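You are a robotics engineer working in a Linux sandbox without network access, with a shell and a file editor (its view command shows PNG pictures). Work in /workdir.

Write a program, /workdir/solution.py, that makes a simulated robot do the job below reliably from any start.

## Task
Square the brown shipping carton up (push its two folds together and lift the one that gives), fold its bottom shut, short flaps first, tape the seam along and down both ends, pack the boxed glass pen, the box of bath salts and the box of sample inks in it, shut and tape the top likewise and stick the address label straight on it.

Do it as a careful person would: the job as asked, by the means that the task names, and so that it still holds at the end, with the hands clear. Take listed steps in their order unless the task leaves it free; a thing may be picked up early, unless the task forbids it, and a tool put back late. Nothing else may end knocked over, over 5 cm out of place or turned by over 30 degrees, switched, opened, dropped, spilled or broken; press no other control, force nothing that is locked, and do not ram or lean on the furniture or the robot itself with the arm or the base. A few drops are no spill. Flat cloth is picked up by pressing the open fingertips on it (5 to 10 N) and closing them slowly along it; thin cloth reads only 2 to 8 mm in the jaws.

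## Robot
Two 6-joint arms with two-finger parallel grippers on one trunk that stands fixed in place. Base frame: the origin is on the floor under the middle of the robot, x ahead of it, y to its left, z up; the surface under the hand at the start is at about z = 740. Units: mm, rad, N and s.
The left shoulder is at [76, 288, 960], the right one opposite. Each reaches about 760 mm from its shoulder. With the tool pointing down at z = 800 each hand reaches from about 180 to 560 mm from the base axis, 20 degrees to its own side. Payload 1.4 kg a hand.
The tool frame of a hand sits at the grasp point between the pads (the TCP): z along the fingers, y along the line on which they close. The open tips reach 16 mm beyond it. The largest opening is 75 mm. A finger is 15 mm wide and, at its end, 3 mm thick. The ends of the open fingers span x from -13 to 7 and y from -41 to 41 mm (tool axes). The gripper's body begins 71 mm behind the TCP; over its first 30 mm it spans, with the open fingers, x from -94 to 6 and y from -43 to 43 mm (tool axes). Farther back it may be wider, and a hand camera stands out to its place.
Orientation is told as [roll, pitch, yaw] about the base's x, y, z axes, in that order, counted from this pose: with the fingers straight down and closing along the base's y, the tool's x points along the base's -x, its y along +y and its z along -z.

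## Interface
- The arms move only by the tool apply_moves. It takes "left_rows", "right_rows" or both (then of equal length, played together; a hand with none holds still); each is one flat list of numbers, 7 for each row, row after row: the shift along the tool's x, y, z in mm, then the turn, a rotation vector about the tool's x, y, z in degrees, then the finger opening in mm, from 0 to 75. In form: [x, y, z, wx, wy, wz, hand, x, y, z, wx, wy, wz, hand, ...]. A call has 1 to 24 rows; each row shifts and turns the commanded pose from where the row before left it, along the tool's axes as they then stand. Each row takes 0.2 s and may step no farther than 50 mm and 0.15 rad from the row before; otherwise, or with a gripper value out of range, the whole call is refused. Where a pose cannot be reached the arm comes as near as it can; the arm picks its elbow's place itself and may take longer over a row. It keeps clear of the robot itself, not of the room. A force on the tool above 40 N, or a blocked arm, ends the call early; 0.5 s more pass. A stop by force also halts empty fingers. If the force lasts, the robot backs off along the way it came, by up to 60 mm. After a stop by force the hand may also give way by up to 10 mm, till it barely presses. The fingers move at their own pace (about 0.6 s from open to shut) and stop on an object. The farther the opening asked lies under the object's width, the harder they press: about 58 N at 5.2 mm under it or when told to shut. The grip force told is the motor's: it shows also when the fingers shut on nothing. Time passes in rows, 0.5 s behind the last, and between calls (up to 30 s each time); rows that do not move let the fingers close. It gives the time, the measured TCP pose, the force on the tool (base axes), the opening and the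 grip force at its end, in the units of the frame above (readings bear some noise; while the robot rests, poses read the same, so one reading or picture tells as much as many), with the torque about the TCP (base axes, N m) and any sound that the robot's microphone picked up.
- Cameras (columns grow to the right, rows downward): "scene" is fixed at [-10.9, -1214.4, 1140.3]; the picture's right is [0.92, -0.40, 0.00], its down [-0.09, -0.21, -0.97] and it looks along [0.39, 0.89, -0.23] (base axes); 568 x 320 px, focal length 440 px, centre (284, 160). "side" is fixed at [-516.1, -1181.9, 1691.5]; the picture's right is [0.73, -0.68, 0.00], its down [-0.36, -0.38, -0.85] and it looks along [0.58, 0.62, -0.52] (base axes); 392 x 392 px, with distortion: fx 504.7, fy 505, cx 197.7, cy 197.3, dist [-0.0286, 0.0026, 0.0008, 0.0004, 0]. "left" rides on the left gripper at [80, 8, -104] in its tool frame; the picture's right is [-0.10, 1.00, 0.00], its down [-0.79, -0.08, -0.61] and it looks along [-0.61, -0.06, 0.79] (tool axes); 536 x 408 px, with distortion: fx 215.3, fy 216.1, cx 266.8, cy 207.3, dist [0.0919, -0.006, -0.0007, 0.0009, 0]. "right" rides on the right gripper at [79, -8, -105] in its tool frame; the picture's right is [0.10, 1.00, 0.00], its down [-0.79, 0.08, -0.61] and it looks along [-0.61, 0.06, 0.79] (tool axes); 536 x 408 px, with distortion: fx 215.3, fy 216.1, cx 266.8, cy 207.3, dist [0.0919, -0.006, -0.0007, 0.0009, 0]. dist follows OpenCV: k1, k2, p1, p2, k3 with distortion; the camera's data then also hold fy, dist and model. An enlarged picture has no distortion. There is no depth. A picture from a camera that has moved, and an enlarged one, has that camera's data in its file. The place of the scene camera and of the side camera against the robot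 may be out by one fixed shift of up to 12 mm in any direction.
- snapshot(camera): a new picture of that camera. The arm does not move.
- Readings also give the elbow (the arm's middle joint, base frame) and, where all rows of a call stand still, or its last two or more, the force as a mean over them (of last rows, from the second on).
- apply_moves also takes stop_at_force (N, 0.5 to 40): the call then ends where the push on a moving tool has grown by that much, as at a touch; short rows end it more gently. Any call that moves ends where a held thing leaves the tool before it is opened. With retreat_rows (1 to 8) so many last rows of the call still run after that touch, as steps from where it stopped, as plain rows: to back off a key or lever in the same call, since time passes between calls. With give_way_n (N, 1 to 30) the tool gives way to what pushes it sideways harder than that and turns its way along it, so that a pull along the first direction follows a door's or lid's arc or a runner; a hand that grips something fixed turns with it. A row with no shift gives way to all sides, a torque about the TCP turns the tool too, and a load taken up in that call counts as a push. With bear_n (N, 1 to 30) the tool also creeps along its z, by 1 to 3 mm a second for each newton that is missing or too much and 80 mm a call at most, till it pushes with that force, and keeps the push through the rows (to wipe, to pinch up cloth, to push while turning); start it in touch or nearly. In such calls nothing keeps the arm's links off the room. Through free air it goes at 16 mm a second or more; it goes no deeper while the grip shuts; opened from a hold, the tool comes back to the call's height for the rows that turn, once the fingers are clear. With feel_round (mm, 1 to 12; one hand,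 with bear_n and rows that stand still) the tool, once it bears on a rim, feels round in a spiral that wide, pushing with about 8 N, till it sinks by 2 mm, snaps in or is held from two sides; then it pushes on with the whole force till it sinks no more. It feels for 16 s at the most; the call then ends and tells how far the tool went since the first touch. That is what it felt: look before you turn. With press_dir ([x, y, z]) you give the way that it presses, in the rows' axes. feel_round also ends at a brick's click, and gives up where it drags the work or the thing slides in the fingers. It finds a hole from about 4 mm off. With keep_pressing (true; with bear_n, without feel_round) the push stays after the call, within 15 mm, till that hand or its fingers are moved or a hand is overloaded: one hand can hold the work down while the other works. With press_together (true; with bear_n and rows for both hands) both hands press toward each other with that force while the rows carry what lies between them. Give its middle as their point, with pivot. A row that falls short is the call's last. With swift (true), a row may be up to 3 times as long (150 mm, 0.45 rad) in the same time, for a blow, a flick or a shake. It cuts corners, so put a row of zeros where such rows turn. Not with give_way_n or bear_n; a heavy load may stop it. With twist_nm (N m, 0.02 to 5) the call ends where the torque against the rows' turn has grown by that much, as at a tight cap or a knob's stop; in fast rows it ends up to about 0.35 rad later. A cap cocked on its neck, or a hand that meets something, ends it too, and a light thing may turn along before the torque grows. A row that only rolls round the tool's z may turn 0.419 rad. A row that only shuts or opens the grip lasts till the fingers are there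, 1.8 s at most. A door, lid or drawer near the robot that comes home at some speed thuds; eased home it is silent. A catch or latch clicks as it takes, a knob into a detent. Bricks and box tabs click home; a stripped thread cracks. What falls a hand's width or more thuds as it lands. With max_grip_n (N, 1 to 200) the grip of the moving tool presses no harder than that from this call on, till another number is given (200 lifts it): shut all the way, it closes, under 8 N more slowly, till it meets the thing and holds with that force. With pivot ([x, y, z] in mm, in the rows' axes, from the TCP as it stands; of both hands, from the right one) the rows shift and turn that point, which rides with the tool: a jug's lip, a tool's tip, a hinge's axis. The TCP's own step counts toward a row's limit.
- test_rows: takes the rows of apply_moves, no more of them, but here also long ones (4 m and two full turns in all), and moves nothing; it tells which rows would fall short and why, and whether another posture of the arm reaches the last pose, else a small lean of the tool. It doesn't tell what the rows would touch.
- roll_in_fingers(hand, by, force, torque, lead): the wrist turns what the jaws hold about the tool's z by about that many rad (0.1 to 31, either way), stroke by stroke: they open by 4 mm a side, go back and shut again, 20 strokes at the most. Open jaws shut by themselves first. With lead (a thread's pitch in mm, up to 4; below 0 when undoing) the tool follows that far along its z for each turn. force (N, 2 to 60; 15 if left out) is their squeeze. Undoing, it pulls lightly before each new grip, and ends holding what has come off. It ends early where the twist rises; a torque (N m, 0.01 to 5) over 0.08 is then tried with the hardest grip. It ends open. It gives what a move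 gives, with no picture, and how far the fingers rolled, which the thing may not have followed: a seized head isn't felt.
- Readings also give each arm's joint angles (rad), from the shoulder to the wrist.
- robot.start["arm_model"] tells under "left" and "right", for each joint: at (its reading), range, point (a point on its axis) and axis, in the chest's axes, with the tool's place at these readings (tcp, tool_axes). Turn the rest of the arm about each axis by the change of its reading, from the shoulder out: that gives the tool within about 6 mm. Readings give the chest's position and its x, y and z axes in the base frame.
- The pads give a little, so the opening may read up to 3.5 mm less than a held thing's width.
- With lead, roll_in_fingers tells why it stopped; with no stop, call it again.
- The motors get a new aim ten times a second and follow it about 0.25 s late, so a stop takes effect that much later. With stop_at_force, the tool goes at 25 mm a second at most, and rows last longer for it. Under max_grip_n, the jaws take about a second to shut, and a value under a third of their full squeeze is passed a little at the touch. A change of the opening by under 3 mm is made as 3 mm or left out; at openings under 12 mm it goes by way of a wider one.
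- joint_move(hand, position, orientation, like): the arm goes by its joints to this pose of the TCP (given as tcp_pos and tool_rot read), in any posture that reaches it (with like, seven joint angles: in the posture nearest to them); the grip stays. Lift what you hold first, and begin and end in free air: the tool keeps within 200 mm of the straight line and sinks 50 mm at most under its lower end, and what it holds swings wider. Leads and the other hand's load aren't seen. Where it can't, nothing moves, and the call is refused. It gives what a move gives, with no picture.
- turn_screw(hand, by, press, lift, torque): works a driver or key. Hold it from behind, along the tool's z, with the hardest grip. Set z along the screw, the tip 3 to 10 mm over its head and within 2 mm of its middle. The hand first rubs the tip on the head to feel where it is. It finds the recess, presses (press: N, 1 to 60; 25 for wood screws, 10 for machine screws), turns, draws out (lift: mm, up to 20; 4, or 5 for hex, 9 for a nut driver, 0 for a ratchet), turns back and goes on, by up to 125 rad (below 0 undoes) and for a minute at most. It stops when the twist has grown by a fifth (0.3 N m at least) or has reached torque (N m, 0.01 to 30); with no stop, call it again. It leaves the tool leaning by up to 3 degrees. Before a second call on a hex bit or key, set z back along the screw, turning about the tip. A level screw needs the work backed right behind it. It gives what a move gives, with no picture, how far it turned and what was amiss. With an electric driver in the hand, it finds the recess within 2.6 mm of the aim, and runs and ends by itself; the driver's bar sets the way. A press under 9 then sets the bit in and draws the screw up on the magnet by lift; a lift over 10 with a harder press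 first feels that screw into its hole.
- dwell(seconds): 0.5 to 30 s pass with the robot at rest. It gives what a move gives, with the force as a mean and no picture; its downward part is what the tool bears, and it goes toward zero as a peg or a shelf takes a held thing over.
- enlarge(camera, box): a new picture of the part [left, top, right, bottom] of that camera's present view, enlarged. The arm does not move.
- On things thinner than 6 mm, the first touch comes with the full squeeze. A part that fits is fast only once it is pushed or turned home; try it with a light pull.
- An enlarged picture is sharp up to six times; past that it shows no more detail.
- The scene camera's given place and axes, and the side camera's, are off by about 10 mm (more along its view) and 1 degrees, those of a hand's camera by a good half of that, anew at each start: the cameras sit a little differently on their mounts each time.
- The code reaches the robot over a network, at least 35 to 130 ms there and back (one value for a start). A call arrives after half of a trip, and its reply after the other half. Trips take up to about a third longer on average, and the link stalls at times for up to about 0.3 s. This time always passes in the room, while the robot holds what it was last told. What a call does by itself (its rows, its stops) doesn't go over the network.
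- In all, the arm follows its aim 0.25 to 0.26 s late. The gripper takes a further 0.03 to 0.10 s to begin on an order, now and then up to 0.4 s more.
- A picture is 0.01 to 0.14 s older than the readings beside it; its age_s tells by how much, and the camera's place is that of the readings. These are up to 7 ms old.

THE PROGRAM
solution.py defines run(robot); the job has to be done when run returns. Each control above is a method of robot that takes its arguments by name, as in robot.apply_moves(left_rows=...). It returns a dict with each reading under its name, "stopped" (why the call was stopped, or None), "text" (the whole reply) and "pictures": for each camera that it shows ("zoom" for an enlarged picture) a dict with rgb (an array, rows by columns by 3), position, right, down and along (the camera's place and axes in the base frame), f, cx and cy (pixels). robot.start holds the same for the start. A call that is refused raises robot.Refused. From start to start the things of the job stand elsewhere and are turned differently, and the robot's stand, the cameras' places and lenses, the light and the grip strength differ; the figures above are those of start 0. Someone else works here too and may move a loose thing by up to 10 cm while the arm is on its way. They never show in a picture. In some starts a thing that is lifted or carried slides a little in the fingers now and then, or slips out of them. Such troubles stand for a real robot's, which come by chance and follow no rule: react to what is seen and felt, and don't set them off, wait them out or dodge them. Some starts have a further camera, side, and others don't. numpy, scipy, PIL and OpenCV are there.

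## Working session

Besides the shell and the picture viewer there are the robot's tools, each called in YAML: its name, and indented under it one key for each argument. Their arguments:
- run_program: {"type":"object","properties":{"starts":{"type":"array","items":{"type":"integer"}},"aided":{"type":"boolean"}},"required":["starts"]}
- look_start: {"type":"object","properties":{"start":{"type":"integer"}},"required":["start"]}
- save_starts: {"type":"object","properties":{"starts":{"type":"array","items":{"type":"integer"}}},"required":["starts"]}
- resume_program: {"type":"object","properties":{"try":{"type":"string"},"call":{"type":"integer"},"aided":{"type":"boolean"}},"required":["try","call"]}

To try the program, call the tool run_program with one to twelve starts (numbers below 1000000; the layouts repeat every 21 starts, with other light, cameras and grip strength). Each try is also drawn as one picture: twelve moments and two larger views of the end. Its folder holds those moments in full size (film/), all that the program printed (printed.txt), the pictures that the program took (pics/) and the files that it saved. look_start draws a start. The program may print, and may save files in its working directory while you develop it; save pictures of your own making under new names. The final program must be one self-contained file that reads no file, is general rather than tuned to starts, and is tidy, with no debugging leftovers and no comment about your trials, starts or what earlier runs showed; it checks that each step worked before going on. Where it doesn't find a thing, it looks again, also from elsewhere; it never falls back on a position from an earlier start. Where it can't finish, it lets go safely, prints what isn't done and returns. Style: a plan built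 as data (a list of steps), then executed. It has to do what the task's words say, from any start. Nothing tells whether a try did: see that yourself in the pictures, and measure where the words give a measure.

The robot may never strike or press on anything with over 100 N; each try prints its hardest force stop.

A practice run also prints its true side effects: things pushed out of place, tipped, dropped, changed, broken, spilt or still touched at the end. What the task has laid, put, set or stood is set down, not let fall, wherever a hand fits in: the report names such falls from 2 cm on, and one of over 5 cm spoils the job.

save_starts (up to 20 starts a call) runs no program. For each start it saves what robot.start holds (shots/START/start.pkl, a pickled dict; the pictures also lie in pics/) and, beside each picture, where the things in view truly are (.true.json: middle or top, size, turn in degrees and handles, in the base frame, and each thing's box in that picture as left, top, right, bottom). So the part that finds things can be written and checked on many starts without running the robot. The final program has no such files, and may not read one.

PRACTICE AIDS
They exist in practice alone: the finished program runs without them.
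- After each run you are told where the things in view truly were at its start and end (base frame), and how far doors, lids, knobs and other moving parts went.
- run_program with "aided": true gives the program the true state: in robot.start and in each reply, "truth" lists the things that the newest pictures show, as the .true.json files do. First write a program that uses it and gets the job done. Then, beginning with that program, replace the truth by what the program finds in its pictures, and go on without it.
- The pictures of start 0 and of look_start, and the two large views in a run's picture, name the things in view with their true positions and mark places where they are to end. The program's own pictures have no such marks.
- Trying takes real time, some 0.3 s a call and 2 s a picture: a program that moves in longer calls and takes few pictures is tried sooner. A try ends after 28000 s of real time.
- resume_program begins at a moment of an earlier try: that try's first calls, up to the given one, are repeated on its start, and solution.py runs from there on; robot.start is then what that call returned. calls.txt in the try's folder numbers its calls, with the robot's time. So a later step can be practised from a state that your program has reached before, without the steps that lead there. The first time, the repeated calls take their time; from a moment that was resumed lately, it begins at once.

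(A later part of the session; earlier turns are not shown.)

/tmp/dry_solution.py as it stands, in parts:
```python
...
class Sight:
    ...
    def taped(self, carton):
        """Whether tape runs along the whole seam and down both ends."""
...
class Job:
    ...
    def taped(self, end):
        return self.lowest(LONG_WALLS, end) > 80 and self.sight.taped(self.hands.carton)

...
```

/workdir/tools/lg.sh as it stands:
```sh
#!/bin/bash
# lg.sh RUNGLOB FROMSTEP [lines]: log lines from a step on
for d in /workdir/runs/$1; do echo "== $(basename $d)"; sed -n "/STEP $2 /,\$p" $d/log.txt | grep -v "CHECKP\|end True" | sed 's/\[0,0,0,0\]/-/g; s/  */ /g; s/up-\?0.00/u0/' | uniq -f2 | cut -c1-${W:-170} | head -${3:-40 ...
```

```bash
cd /workdir; tools/lg.sh '075*' 11 130; cat /tmp/dr_all.txt
```

```text
== 075_start3
241 0s STEP 11 fold the long flaps of the bottom
247 479s . arrived l[ 0.6 -1.7 2.4] r[ 0.3 -0.7 0.8] | [430.0, -171.6, 3.9] up-1.00 c87.4 [-2,97,-2,96] [0,0,1,0]
252 487s . pushed l[-0.1 -0.2 0.7] r[1.5 0.5 0.9] | [433.4, -166.2, 41.5] up-1.00 c91.5 [-2,91,-2,88] [0,0,1,0]
257 496s seen [432.3, -165.0, 40.5] up-1.00 c92.2 [-1,97,-2,95] [0,2,3,1] cpu1
257 496s true [433.3, -166.2, 41.5] up-1.00 c91.5 [-2,91,-2,88] [0,0,1,0] 
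263 510s . arrived l[0.7 0.2 2.3] r[ 0.2 -0.1 -0.3] | [433.3, -166.2, 41.5] up-1.00 c91.5 [-2,91,-2,88] [0,0,1,0]
291 546s . folded 90.0 l[ 1.5 -0.5 0.7] r[1. 0.2 1.2] | [431.9, -167.6, 43.4] up-1.00 c90.3 [90,91,87,90] [2,0,1,0]
300 555s seen [430.2, -166.5, 42.7] up-1.00 c90.1 [52,97,49,95] [1,1,3,0] cpu1
300 555s true [431.0, -166.9, 43.5] up-1.00 c90.4 [53,91,51,88] [2,0,1,0] 
300 555s STEP 12 tape the bottom
307 570s relook 0 tape gun [ 381.5 -620.3] 34 err [-6.4 1.1 0. ] -0.5 tilt 0 
310 573s relook 1 tape gun [ 382.2 -619.8] 34 err [-5.6 1.1 0. ] -0.4 tilt 0 
320 582s grasp0 tape gun [ 2.8 -0.3 -5.2] [-0.1 -0.1 0. ] w 21.8 true-old [6.7 2.4 1.2] 0
322 585s grasp tape gun [-0.5 -0.3 -0.8] [-0.1 -1.2 -0. ] w 21.8 true-old [5.8 2.2 0.1] 1
325 593s grasp tape gun [-0.9 -0.3 -0.1] [-0.1 -1.2 -0.1] w 21.8 true-old [-1.8 -1.3 -2.6] 93
331 602s . arrived l[ 0.1 -0.5 1.3] r[ 1.7 2.4 11.1] | [430.9, -166.9, 43.5] up-1.00 c90.4 [53,91,51,88] [2,0,1,0]
336 608s . roller [138.5, -52.0, 90.0, 0.0, 0.0] [143.6, 4.7, -43.8] l[-7.6 3.9 -5.2] r[2.4 0.5 9.1] | [431.1, -166.3, 43.8] up-1.00 c90.2 [90,91,90,90] [2,0,2,0]
339 611s . roller [130.5, -52.0, 90.0, 0.0, 0.0] [132.1, 1.0, -50.7] l[-5.7 3.2 -4.8] r[ 1. -0.7 1.5] | [431.2, -166.5, 43.9] up-1.00 c90.2 [90,91,90,90] [2,0,2,0]
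340 613s >> ['heard: rip']
340 613s . roller [130.5, -44.0, 90.0, -5.0, 0.0] [126.7, 1.5, -46.1] l[-5.9 3.5 -5. ] r[-0.3 1.8 -2.5] | [431.2, -166.5, 43.9] up-1.00 c90.2 [90,91,90,90] [2,0,2,0]
341 615s >> ['heard: rip']
341 615s . roller [130.5, -10.0, 90.0, -5.0, 0.0] [127.1, 1.5, -12.3] l[-5.9 3.5 -5. ] r[ 0.3 1.7 -2.7] | [431.2, -166.5, 43.9] up-1.00 c90.2 [90,91,90,90] [2,0,2,0]
342 616s . roller [130.5, -4.0, 90.0, -5.0, 0.0] [126.1, 1.9, -6.0] l[-5.9 3.5 -5. ] r[ 0.1 2.7 -2.4] | [431.2, -166.5, 43.9] up-1.00 c90.2 [90,91,90,90] [2,0,2,0]
343 617s . roller [130.5, 0.0, 90.0, -5.0, 0.0] [125.9, 1.7, -3.2] l[-5.9 3.5 -5. ] r[ 0.1 2.7 -3.7] | [431.2, -166.5, 43.9] up-1.00 c90.2 [90,91,90,90] [2,0,2,0]
344 618s >> ['heard: rip']
344 618s . roller [130.5, 4.0, 90.0, -5.0, 0.0] [123.2, 1.5, 5.3] l[-5.9 3.5 -5. ] r[-1.9 3.5 0.7] | [431.2, -166.5, 43.9] up-1.00 c90.2 [90,91,90,90] [2,0,2,0]
345 619s . roller [130.5, 8.0, 90.0, -5.0, 0.0] [76.0, -2.0, 15.3] l[-5.7 3.2 -4.8] r[-19.4 24.2 0.8] | [431.2, -166.5, 43.9] up-1.00 c90.2 [90,91,90,90] [2,0,2,0]
346 622s >> ['heard: rip, rip']
346 622s . roller [50.0, 12.0, 70.0, 0.0, -6.0] [56.5, -1.6, 13.2] l[-5.7 3.2 -4.8] r[ 2.1 -4.9 0.9] | [431.2, -166.6, 44.0] up-1.00 c90.2 [90,91,90,90] [2,0,2,0]
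349 632s >> ['heard: rip, rip, rip, rip']
349 632s . roller [-100.0, 12.0, 40.0, 0.0, -6.0] [-93.2, -5.2, 13.2] l[-0.3 -1.2 0.1] r[ 1.4 -5.3 -0.9] | [431.2, -166.5, 43.9] up-1.00 c90.2 [90,91,90,90] [2,0,2,0]
354 638s . arrived l[ 0.1 -0.3 -2.1] r[ 1.3 -5.2 -1. ] | [431.2, -166.5, 43.9] up-1.00 c90.2 [90,91,90,90] [2,0,2,0]
357 641s . braced l[-3.1 3.8 -6. ] r[ 0.7 -4.7 -1. ] | [431.0, -166.6, 43.9] up-1.00 c90.2 [90,91,90,90] [2,0,2,0]
358 642s >> ['heard: rip']
358 642s . roller [-110.0, 12.0, 40.0, 0.0, -4.5] [-103.4, -5.0, 12.5] l[-3.4 4. -6.1] r[ 1.9 -5.3 -1.2] | [431.0, -166.5, 43.9] up-1.00 c90.2 [90,91,90,90] [2,0,2,0]
359 643s . roller [-116.0, 12.0, 40.0, 0.0, -4.5] [-110.7, -4.3, 13.6] l[-3.4 4. -6.1] r[ 1.4 -4.6 0.4] | [431.0, -166.5, 43.9] up-1.00 c90.2 [90,91,90,90] [2,0,2,0]
360 644s . roller [-121.0, 12.0, 40.0, 0.0, -4.5] [-114.1, -5.2, 13.3] l[-3.5 4. -6.1] r[ 2.2 -5.4 -0.4] | [431.0, -166.5, 43.9] up-1.00 c90.2 [90,91,90,90] [2,0,2,0]
361 645s . roller [-126.0, 12.0, 40.0, 0.0, -4.5] [-132.4, -4.6, -1.6] l[-3.1 3.7 -5.9] r[-1.2 -0.6 -9.3] | [431.0, -166.5, 43.9] up-1.00 c90.2 [90,91,90,90] [2,0,2,0]
362 647s >> ['heard: rip']
362 647s . roller [-130.5, -16.0, 40.0, 5.0, 0.0] [-129.2, -1.3, -14.8] l[-3.1 3.7 -5.9] r[ 2.2 -3.8 3.6] | [431.0, -166.6, 43.9] up-1.00 c90.2 [90,91,90,90] [2,0,2,0]
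363 649s >> ['heard: rip']
363 649s . roller [-130.5, -48.0, 40.0, 5.0, 0.0] [-129.2, -2.4, -47.4] l[-3.1 3.7 -5.9] r[ 1. -3.8 2.3] | [431.0, -166.6, 43.9] up-1.00 c90.2 [90,91,90,90] [2,0,2,0]
364 650s . roller [-130.5, -48.0, 46.0, 3.0, 0.0] [-130.4, 0.1, -45.8] l[-3.1 3.7 -5.9] r[ 0.1 -2.6 3.8] | [431.1, -166.7, 43.9] up-1.00 c90.2 [90,91,90,90] [2,0,2,0]
365 651s >> ['heard: snap']
365 651s . roller [-132.4, -48.0, 52.0, 3.0, 0.0] [-131.9, 0.1, -44.9] l[-3.1 3.7 -5.9] r[-0.6 -2.2 3.7] | [431.2, -166.7, 43.9] up-1.00 c90.2 [90,91,90,90] [2,0,2,0]
366 652s . roller [-140.4, -48.0, 52.0, 0.0, 0.0] [-140.2, -0.7, -49.4] l[-3.1 3.7 -5.9] r[-0.1 -2.3 -0.6] | [431.0, -166.7, 43.9] up-1.00 c90.2 [90,91,90,90] [2,0,1,0]
372 667s grasp tape gun [-0.5 -0.4 -0.8] [-0.1 -1.3 -0. ] w 21.8 true-old [ 6.3 3.2 -0.3] 1
378 674s relook 1 tape gun [ 381.9 -617.7] 35 err [-4.4 1.6 0. ] 0.1 tilt 0 
382 681s seen [429.4, -166.9, 43.2] up-1.00 c89.9 [74,90,56,90] [2,3,3,0] cpu1
382 681s true [430.9, -167.1, 43.7] up-1.00 c90.2 [90,91,90,90] [1,0,1,0] BAD
386 684s taped False
386 684s STEP 13 stand the carton upright
392 697s . arrived l[-1.8 -0.7 1. ] r[-0.7 0.2 0.7] | [430.9, -167.1, 43.7] up-1.00 c90.2 [90,91,90,90] [1,0,1,0]
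396 703s . pushed l[-0.4 -0.7 1.7] r[-0.3 -0.2 0.7] | [428.0, -170.9, 2.0] up-1.00 c90.2 [90,91,90,90] [1,0,1,0]
401 713s seen [426.3, -169.0, 1.1] up-1.00 c90.7 [90,91,90,90] [1,2,4,2] cpu2
401 713s true [428.0, -170.9, 2.0] up-1.00 c90.2 [90,91,90,90] [1,0,1,0] 
408 731s . arrived l[-0.1 1. 0.2] r[-2. 1.1 -1.5] | [428.0, -170.9, 2.0] up-1.00 c90.2 [90,91,90,90] [1,0,1,0]
412 735s . clamped l[-0. -3.4 2.7] r[-2.2 2.2 0.4] | [428.0, -170.0, 1.4] up-1.00 c90.2 [90,91,90,90] [1,0,1,0]
414 744s . carried l[-8.1 -3.8 3.1] r[-4.3 0.4 -1.1] | [428.5, -168.3, 1.7] up-0.01 c90.2 [90,90,90,90] [1,0,1,0]
420 756s seen [431.0, -166.3, 1.4] u0 c90.4 [90,91,90,90] [1,0,2,2] cpu1
420 756s true [431.0, -168.2, 1.9] u0 c90.1 [90,90,90,90] [1,0,1,0] 
426 767s . arrived l[-0.2 -0.1 -1.1] r[0.4 0. 2.1] | [431.0, -168.2, 1.9] u0 c90.1 [90,90,90,90] [1,0,1,0]
430 770s . clamped l[-2. -3.2 1.2] r[-0.1 2.2 0.7] | [431.5, -168.0, 1.7] u0 c90.2 [90,90,90,90] [1,0,1,0]
432 779s . carried l[-5.4 -4.9 -0.3] r[-0.8 -0.3 -0.2] | [446.0, -169.2, 1.6] up1.00 c90.1 [90,90,90,90] [1,0,1,0]
437 790s seen [447.7, -169.8, 1.4] up1.00 c90.8 [90,91,90,90] [2,1,1,0] cpu1
437 790s true [446.9, -169.0, 1.9] up1.00 c90.1 [90,90,90,90] [1,0,1,0] 
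437 790s STEP 14 pack the pen
442 804s relook 1 pen [356.9 426.8] -90 err [-3.5 5.6 0.5] -0.4 tilt 0 
449 813s grasp0 pen [-0. -1. 2.9] [-0. -0.4 -0.3] w 42.8 true-old [-3.5 -3.6 0.6] 0
452 819s grasp pen [-0. -0.1 0.2] [-0. -0. 0.1] w 42.8 true-old [-0.5 -2.2 1.2] 1
458 826s relook 1 pen [358.4 81.8] 150 err [ 1.8 -1.9 0.5] -0.2 tilt 0 
466 839s relook 1 pen [358.5 84.6] 150 err [ 3.1 -4.4 0.5] -0.3 tilt 0 
477 851s grasp0 pen [0.1 0.1 2.2] [ 0. 1.3 -0. ] w 43.3 true-old [ 0.6 -5.3 0.7] 0
480 857s grasp pen [-0. 0.1 -0.4] [0. 0.3 0.3] w 43.3 true-old [-2.1 -1.4 0.5] 36
483 864s . lowered l[-1.6 2.4 2.1] r[-5.2 0.3 0.6] | [446.9, -169.1, 1.9] up1.00 c90.1 [90,90,90,90] [1,0,1,0]
490 872s inside pen True [ 4.1 40.9 16.9] 0 0
490 872s STEP 15 pack the bath salts
494 878s seen [446.4, -169.4, 1.6] up1.00 c90.9 [90,91,90,90] [2,1,1,-1] cpu0
494 878s true [446.9, -169.0, 1.9] up1.00 c90.1 [90,90,90,90] [1,0,1,0] 
498 887s relook 1 bath salts [450.8 242.6] 109 err [ 0.8 -2.5 0. ] -0.1 tilt 0 
507 896s grasp0 bath salts [-1.7 -0.9 3.8] [-0.1 -0.1 -0.3] w 54.2 true-old [-2.9 -2.7 0.2] 0
510 901s grasp bath salts [-0.3 -0.2 0.1] [ 0.1 -0.5 0. ] w 54.0 true-old [-0.2 -2. 0.2] 0
516 907s relook 1 bath salts [356.2 63.2] 150 err [ 0.9 -1.7 0. ] -0.1 tilt 0 
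522 919s relook 1 bath salts [354. 66.2] 151 err [ 4.3 -3.2 0. ] 0.1 tilt 0 
527 925s grasp0 bath salts [ 0.3 -0.1 -0.3] [0. 0.2 0.2] w 54.2 true-old [ 1.3 -5.9 0.3] 0
530 930s grasp bath salts [ 0.6 0.2 -0.6] [ 0. 0.5 -0.2] w 54.2 true-old [-2.1 -2.4 1. ] 25
532 936s . lowered l[1.1 1.1 3.2] r[-0.7 0.4 3. ] | [446.9, -169.0, 1.9] up1.00 c90.1 [90,90,90,90] [1,0,1,0]
539 944s inside bath salts True [ 5.8 -18.9 19.9] 0 0
539 944s STEP 16 pack the inks
543 949s seen [444.1, -168.3, 1.7] up1.00 c88.6 [90,91,90,90] [-4,-2,2,0] cpu1
543 949s true [444.6, -168.6, 2.4] up1.00 c90.1 [90,90,90,90] [-2,0,1,0] 
548 959s relook 1 inks [539.2 209. ] 90 err [ 0.3 -2.2 0.5] -0.0 tilt 0 
556 968s grasp0 inks [-3.3 -0.3 4.7] [-0.1 0.5 -0.1] w 51.1 true-old [-3. -0.4 0.8] 0
559 973s grasp inks [0.2 0.1 0.1] [-0.1 0.1 -0.1] w 51.1 true-old [ 0.3 -0.2 -1.4] 1
567 981s relook 1 inks [360.2 43.2] 15 err [1.1 0.6 0.5] -0.3 tilt 0 
572 990s relook 1 inks [362. 47.4] 15 err [4. 4.2 0.5] -0.1 tilt 0 
578 998s grasp0 inks [-1.8 -1.1 1.8] [ 0. 0.2 -0.1] w 51.1 true-old [-1.7 -6.1 0.7] 0
581 1002s grasp inks [ 0.2 -0. -0.2] [-0.1 0.4 -0.1] w 51.1 true-old [-3.8 -3.1 0.4] 20
583 1007s . lowered l[0.9 2.2 0.3] r[-0.4 0.5 2.5] | [444.6, -168.6, 2.4] up1.00 c90.1 [90,90,90,90] [-2,0,1,0]
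592 1016s inside inks True [ 3.9 -16.8 62.8] -90 0
592 1016s STEP 17 fold the short flaps of the top
596 1020s seen [443.6, -166.8, 1.1] up1.00 c89.9 [90,91,90,90] [-3,0,2,0] cpu1
596 1020s true [444.6, -168.6, 2.3] up1.00 c90.1 [90,90,90,90] [-2,0,1,0] 
602 1034s . arrived l[ 0.8 0.1 -1.1] r[ 1.1 -0.5 2.8] | [444.6, -168.6, 2.3] up1.00 c90.1 [90,90,90,90] [-2,0,1,0]
635 1075s . folded 148.0 l[-0. 1.6 -2. ] r[-0.7 -0.9 -0.8] | [444.4, -168.6, 2.3] up1.00 c90.1 [90,90,90,90] [-2,147,1,149]
644 1086s seen [444.4, -167.8, 1.6] up1.00 c90.4 [90,91,90,90] [-2,88,2,88] cpu1
644 1086s true [444.5, -168.6, 2.2] up1.00 c90.1 [90,90,90,90] [-2,89,1,90] 
644 1086s STEP 18 fold the long flaps of the top
648 1099s . arrived l[-0.6 0.5 -0. ] r[-0.2 0.2 -0.7] | [444.5, -168.6, 2.2] up1.00 c90.1 [90,90,90,90] [-2,89,1,90]
653 1106s . pushed l[-5.3 1.5 -4.9] r[ 1.2 -3. -1.2] | [446.5, -152.7, 36.8] up1.00 c90.1 [90,90,90,90] [-2,89,1,90]
659 1118s seen [446.8, -151.1, 36.6] up1.00 c90.4 [90,91,90,90] [0,88,2,88] cpu1
659 1118s true [446.5, -152.7, 36.8] up1.00 c90.1 [90,90,90,90] [-2,89,1,90] 
666 1132s . arrived l[ 0. -0.7 -0.6] r[ 0.2 -0.6 -2.1] | [446.5, -152.7, 36.8] up1.00 c90.1 [90,90,90,90] [-2,89,1,90]
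694 1168s . folded 90.0 l[-1.6 -0.9 2.6] r[1.2 0. 1.4] | [446.7, -152.7, 36.7] up1.00 c90.1 [90,90,90,90] [85,90,90,90]
703 1177s seen [446.1, -153.2, 36.7] up1.00 c90.8 [90,91,90,90] [50,88,50,88] cpu0
703 1177s true [446.7, -152.7, 36.7] up1.00 c90.1 [90,90,90,90] [50,89,53,90] 
703 1177s STEP 19 tape the top
709 1190s relook 1 tape gun [ 380.8 -619.8] 34 err [-6.4 0.4 0. ] -0.1 tilt 0 
719 1199s grasp0 tape gun [ 3.4 -0. -4.9] [-0.1 -0.2 0.2] w 21.8 true-old [8. 2.5 1.1] 0
721 1201s grasp tape gun [-0. -0. -1.3] [-0.1 -0.8 0.1] w 21.8 true-old [6.6 2.4 0.3] 1
724 1209s grasp tape gun [-0.5 0. -1.3] [-0.1 -1.1 0.1] w 21.8 true-old [-2.3 0.4 -2.8] 92
730 1217s . arrived l[ 0.4 -1.1 0.5] r[ 4.1 1.4 11.7] | [446.7, -152.7, 36.7] up1.00 c90.1 [90,90,90,90] [50,89,53,90]
735 1223s . roller [138.5, -52.0, 90.0, 0.0, 0.0] [143.7, 7.5, -42.4] l[-7.7 3.5 -5.8] r[ 4.6 1.3 10.5] | [446.6, -152.7, 36.7] up1.00 c90.1 [90,90,90,90] [90,90,90,90]
739 1227s . roller [130.5, -52.0, 90.0, 0.0, 0.0] [132.0, -1.0, -52.6] l[-6.9 2.6 -5. ] r[ 0.4 -1.3 -0.6] | [446.6, -152.7, 36.7] up1.00 c90.1 [90,90,90,90] [90,90,90,90]
740 1229s >> ['heard: rip']
740 1229s . roller [130.5, -44.0, 90.0, -5.0, 0.0] [127.1, -1.7, -47.8] l[-6.9 2.6 -5. ] r[-0.6 0.9 -4.5] | [446.6, -152.7, 36.7] up1.00 c90.1 [90,90,90,90] [90,90,90,90]
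741 1231s >> ['heard: rip']
741 1231s . roller [130.5, -10.0, 90.0, -5.0, 0.0] [127.0, -1.7, -14.3] l[-6.9 2.6 -5. ] r[-0.9 0.8 -4.9] | [446.6, -152.7, 36.7] up1.00 c90.1 [90,90,90,90] [90,90,90,90]
742 1232s . roller [130.5, -4.0, 90.0, -5.0, 0.0] [127.4, -1.3, -8.0] l[-6.9 2.6 -5. ] r[-0.5 0.7 -4.6] | [446.6, -152.7, 36.7] up1.00 c90.1 [90,90,90,90] [90,90,90,90]
743 1233s . roller [130.5, 0.0, 90.0, -5.0, 0.0] [127.1, -1.6, -5.6] l[-6.9 2.6 -5. ] r[-0.3 0.7 -6.4] | [446.6, -152.7, 36.7] up1.00 c90.1 [90,90,90,90] [90,90,90,90]
[11] sites{1:[450,-150,3],-1:[460,-170,3],0:[455,-200,-5]}{1:40,-1:40}{1:[480,-150,3],-1:[475,-170,3]}
stand the carton upright: the hands cannot turn the carton over
pack the bath salts: the left hand cannot pass the bath salts to the right one
stopped after step 15
11 dry: robot s 783 cpu s 129
[4] sites{1:[450,-165,3],-1:[430,-170,3],0:[410,-215,3]}{1:33,-1:40}{1:[450,-210,3],-1:[430,-170,3]}
stand the carton upright: the hands cannot turn the carton over
stick the label on: the left arm cannot follow its way
Done.
4 dry: robot s 1042 cpu s 115
[6] sites{1:[435,-165,3],-1:[430,-170,3],0:[410,-200,-5]}{1:40,-1:40}{1:[465,-165,3],-1:[430,-170,3]}
stand the carton upright: the hands cannot turn the carton over
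Done.
6 dry: robot s 1192 cpu s 104
[2] 
choose where to work: there is no room to work in
stopped after step 3
2 dry: robot s 14 cpu s 96
[8] sites{1:[435,-165,3],-1:[430,-170,3],0:[410,-200,-5]}{1:40,-1:40}{1:[465,-165,3],-1:[430,-170,3]}
stand the carton upright: the hands cannot turn the carton over
Done.
8 dry: robot s 1111 cpu s 88
[9] sites{1:[480,-135,3],-1:[475,-170,3],0:[470,-200,-5]}{1:33,-1:40}{1:[495,-135,3],-1:[490,-170,3]}
move the goods out of the way: the goods cannot be moved out of the way
stopped after step 4
9 dry: robot s 60 cpu s 72
[12] sites{1:[450,-165,3],-1:[430,-170,3],0:[395,-200,3]}{1:40,-1:40}{1:[450,-180,3],-1:[430,-170,3]}
choose where to work: there is no room to work in
stand the carton bottom up: the hands cannot turn the carton over
stand the carton upright: the hands cannot turn the carton over
Done.
12 dry: robot s 1165 cpu s 134
```

View /workdir/runs/075_start3/film.png

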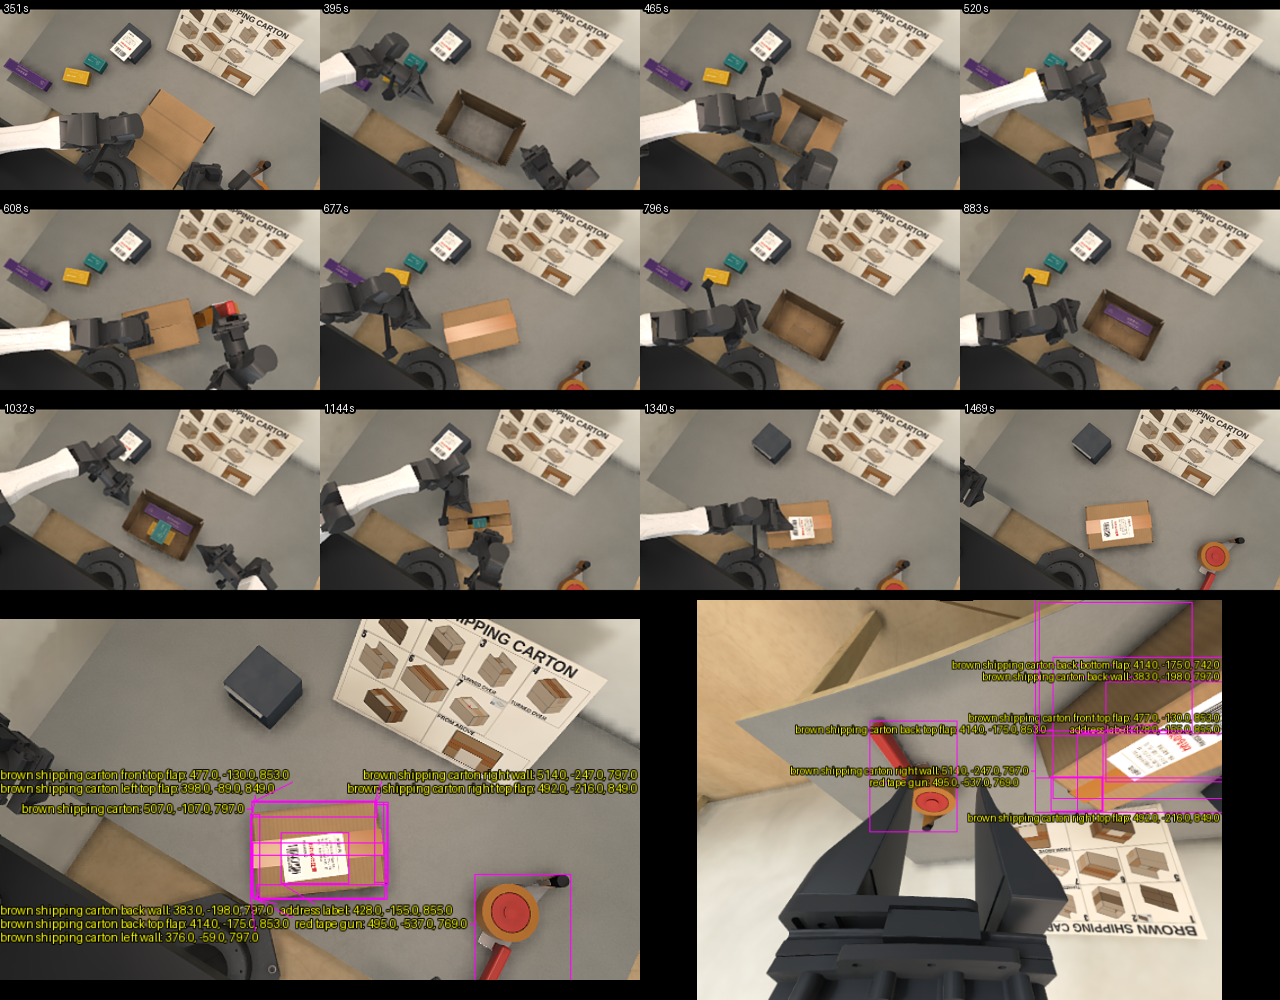

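```bash
cd /workdir
W=230 tools/lg.sh '075*' 19 200 | grep -v "roller\|heard" | tail -32; ls runs/075*/ck* | xargs -n1 basename | tr '\n' ' '
```

```text
754 1255s . arrived l[ 0.8 -0.1 2.1] r[ 0.7 -10.2 -1.2] | [446.6, -152.7, 36.7] up1.00 c90.1 [90,90,90,90] [90,90,90,90]
757 1257s . braced l[-2.7 3. -5.5] r[ 0.7 -10.1 -2. ] | [446.6, -152.6, 36.7] up1.00 c90.1 [90,90,90,90] [90,90,90,90]
774 1286s grasp tape gun [-0.3 -0.3 -1. ] [-0.2 -1. 0.2] w 21.8 true-old [ 6.9 1.7 -0.3] 1
780 1292s relook 1 tape gun [ 382.7 -615.8] 35 err [-4.6 1.6 0. ] 0.4 tilt 0 
784 1299s seen [446.2, -152.0, 36.4] up1.00 c90.5 [90,91,90,90] [73,90,43,90] cpu1
784 1299s true [446.6, -152.7, 36.7] up1.00 c90.1 [90,90,90,90] [90,90,90,90] BAD
788 1302s taped False
788 1302s STEP 20 stick the label on
792 1312s relook 1 label [656.6 123.8] -10 err [ 1.1 -0.6 0. ] -0.9 tilt 0 
797 1322s . arrived l[-0.4 0.7 -0.3] r[2.9 1.4 4.7] | [446.6, -152.7, 36.7] up1.00 c90.1 [90,90,90,90] [90,90,90,90]
805 1331s . label taken l[ 1.1 -1.9 2.3] r[2.7 0.8 4.7] | [446.6, -152.7, 36.7] up1.00 c90.1 [90,90,90,90] [90,90,90,90] [630.0, 128.0, 865.0] -100.0 34 [837.0, 894.0]
812 1338s . arrived l[ 0.1 -0.7 -0.8] r[2.8 0.7 5.2] | [446.6, -152.7, 36.7] up1.00 c90.1 [90,90,90,90] [90,90,90,90]
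819 1345s . laid l[ 3. -0.8 2.3] r[2.7 0.4 5.2] | [446.5, -152.7, 36.8] up1.00 c90.1 [90,90,90,90] [90,90,90,90] [431.0, -157.0, 866.0] -142.0 1 [855.0, 877.0]
826 1352s . arrived l[ 1.7 -1.3 2.4] r[ 1.4 -0.7 -0.2] | [446.2, -153.0, 36.8] up1.00 c90.1 [90,90,90,90] [90,90,90,90]
831 1358s . pinned l[ 1.7 -1.3 1.7] r[0.4 1.4 2.7] | [446.2, -153.0, 36.8] up1.00 c90.1 [90,90,90,90] [90,90,90,90] [430.0, -157.0, 865.0] -142.0 0 [855.0, 876.0]
841 1372s . arrived l[ 0.1 -0.2 0.3] r[ 4.2 -0.4 3.8] | [446.2, -153.0, 36.8] up1.00 c90.1 [90,90,90,90] [90,90,90,90]
855 1392s . dabbed l[-2.6 0.9 -7. ] r[ 3. -0. 3.2] | [446.0, -152.9, 36.9] up1.00 c90.1 [90,90,90,90] [90,90,90,90] [428.0, -155.0, 855.0] -142.0 0 [854.0, 856.0]
860 1396s . arrived l[-1. 2.5 -8.3] r[ 2.9 -0.5 3.2] | [446.0, -152.9, 36.9] up1.00 c90.1 [90,90,90,90] [90,90,90,90]
874 1416s . dabbed l[-0.7 3.3 -4.2] r[ 2.7 -0. 3.4] | [446.1, -152.7, 36.8] up1.00 c90.1 [90,90,90,90] [90,90,90,90] [428.0, -155.0, 855.0] -142.0 0 [855.0, 855.0]
880 1424s seen [446.5, -151.3, 36.3] up1.00 c90.1 [90,90,90,90] [90,90,90,90] cpu1
880 1424s true [446.1, -152.7, 36.8] up1.00 c90.1 [90,90,90,90] [90,90,90,90] 
882 1426s . label seen [2.5, 1.9] l[ 0. 2.3 -0.1] r[-0.2 1.8 2.7] | [446.1, -152.7, 36.8] up1.00 c90.1 [90,90,90,90] [90,90,90,90]
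882 1426s labelled True {'name': 'address label', 'centre': [428.0, -155.0, 855.0], 'size': [76.0, 114.0, 0.0], 'yaw': -142.0, 'tilt': 0, 'foot_top_z': [855.0, 855.0], 'n': 882}
882 1426s STEP 21 set down what the hands hold
882 1426s STEP 22 put the tape gun back
889 1442s relook 0 tape gun [ 388.6 -611.4] 35 err [2.8 1.8 0. ] 0.2 tilt 0 
893 1445s relook 1 tape gun [ 390.6 -611.3] 35 err [4.5 0.8 0. ] 0.1 tilt 0 
902 1454s grasp0 tape gun [-3.8 -1.7 -0.6] [-0.4 -0.5 -0.5] w 21.8 true-old [ 2.1 -2.1 1. ] 0
905 1458s grasp tape gun [-1.4 0.2 1. ] [-0. -0.1 0. ] w 21.8 true-old [-0.5 -0.2 1.9] 1
913 1466s relook 1 tape gun [ 498.7 -534.6] 1 err [-0.1 2.1 0. ] 1.2 tilt 0 
913 1466s STEP 23 take the hands clear
914 1469s PRINT Done.
ck_0300_s12.pkl ck_0386_s13.pkl ck_0437_s14.pkl ck_0490_s15.pkl ck_0539_s16.pkl ck_0592_s17.pkl ck_0644_s18.pkl ck_0703_s19.pkl ck_0788_s20.pkl ck_0882_s21.pkl ck_0882_s22.pkl ck_0913_s23.pkl ck_0914_s24.pkl 
```

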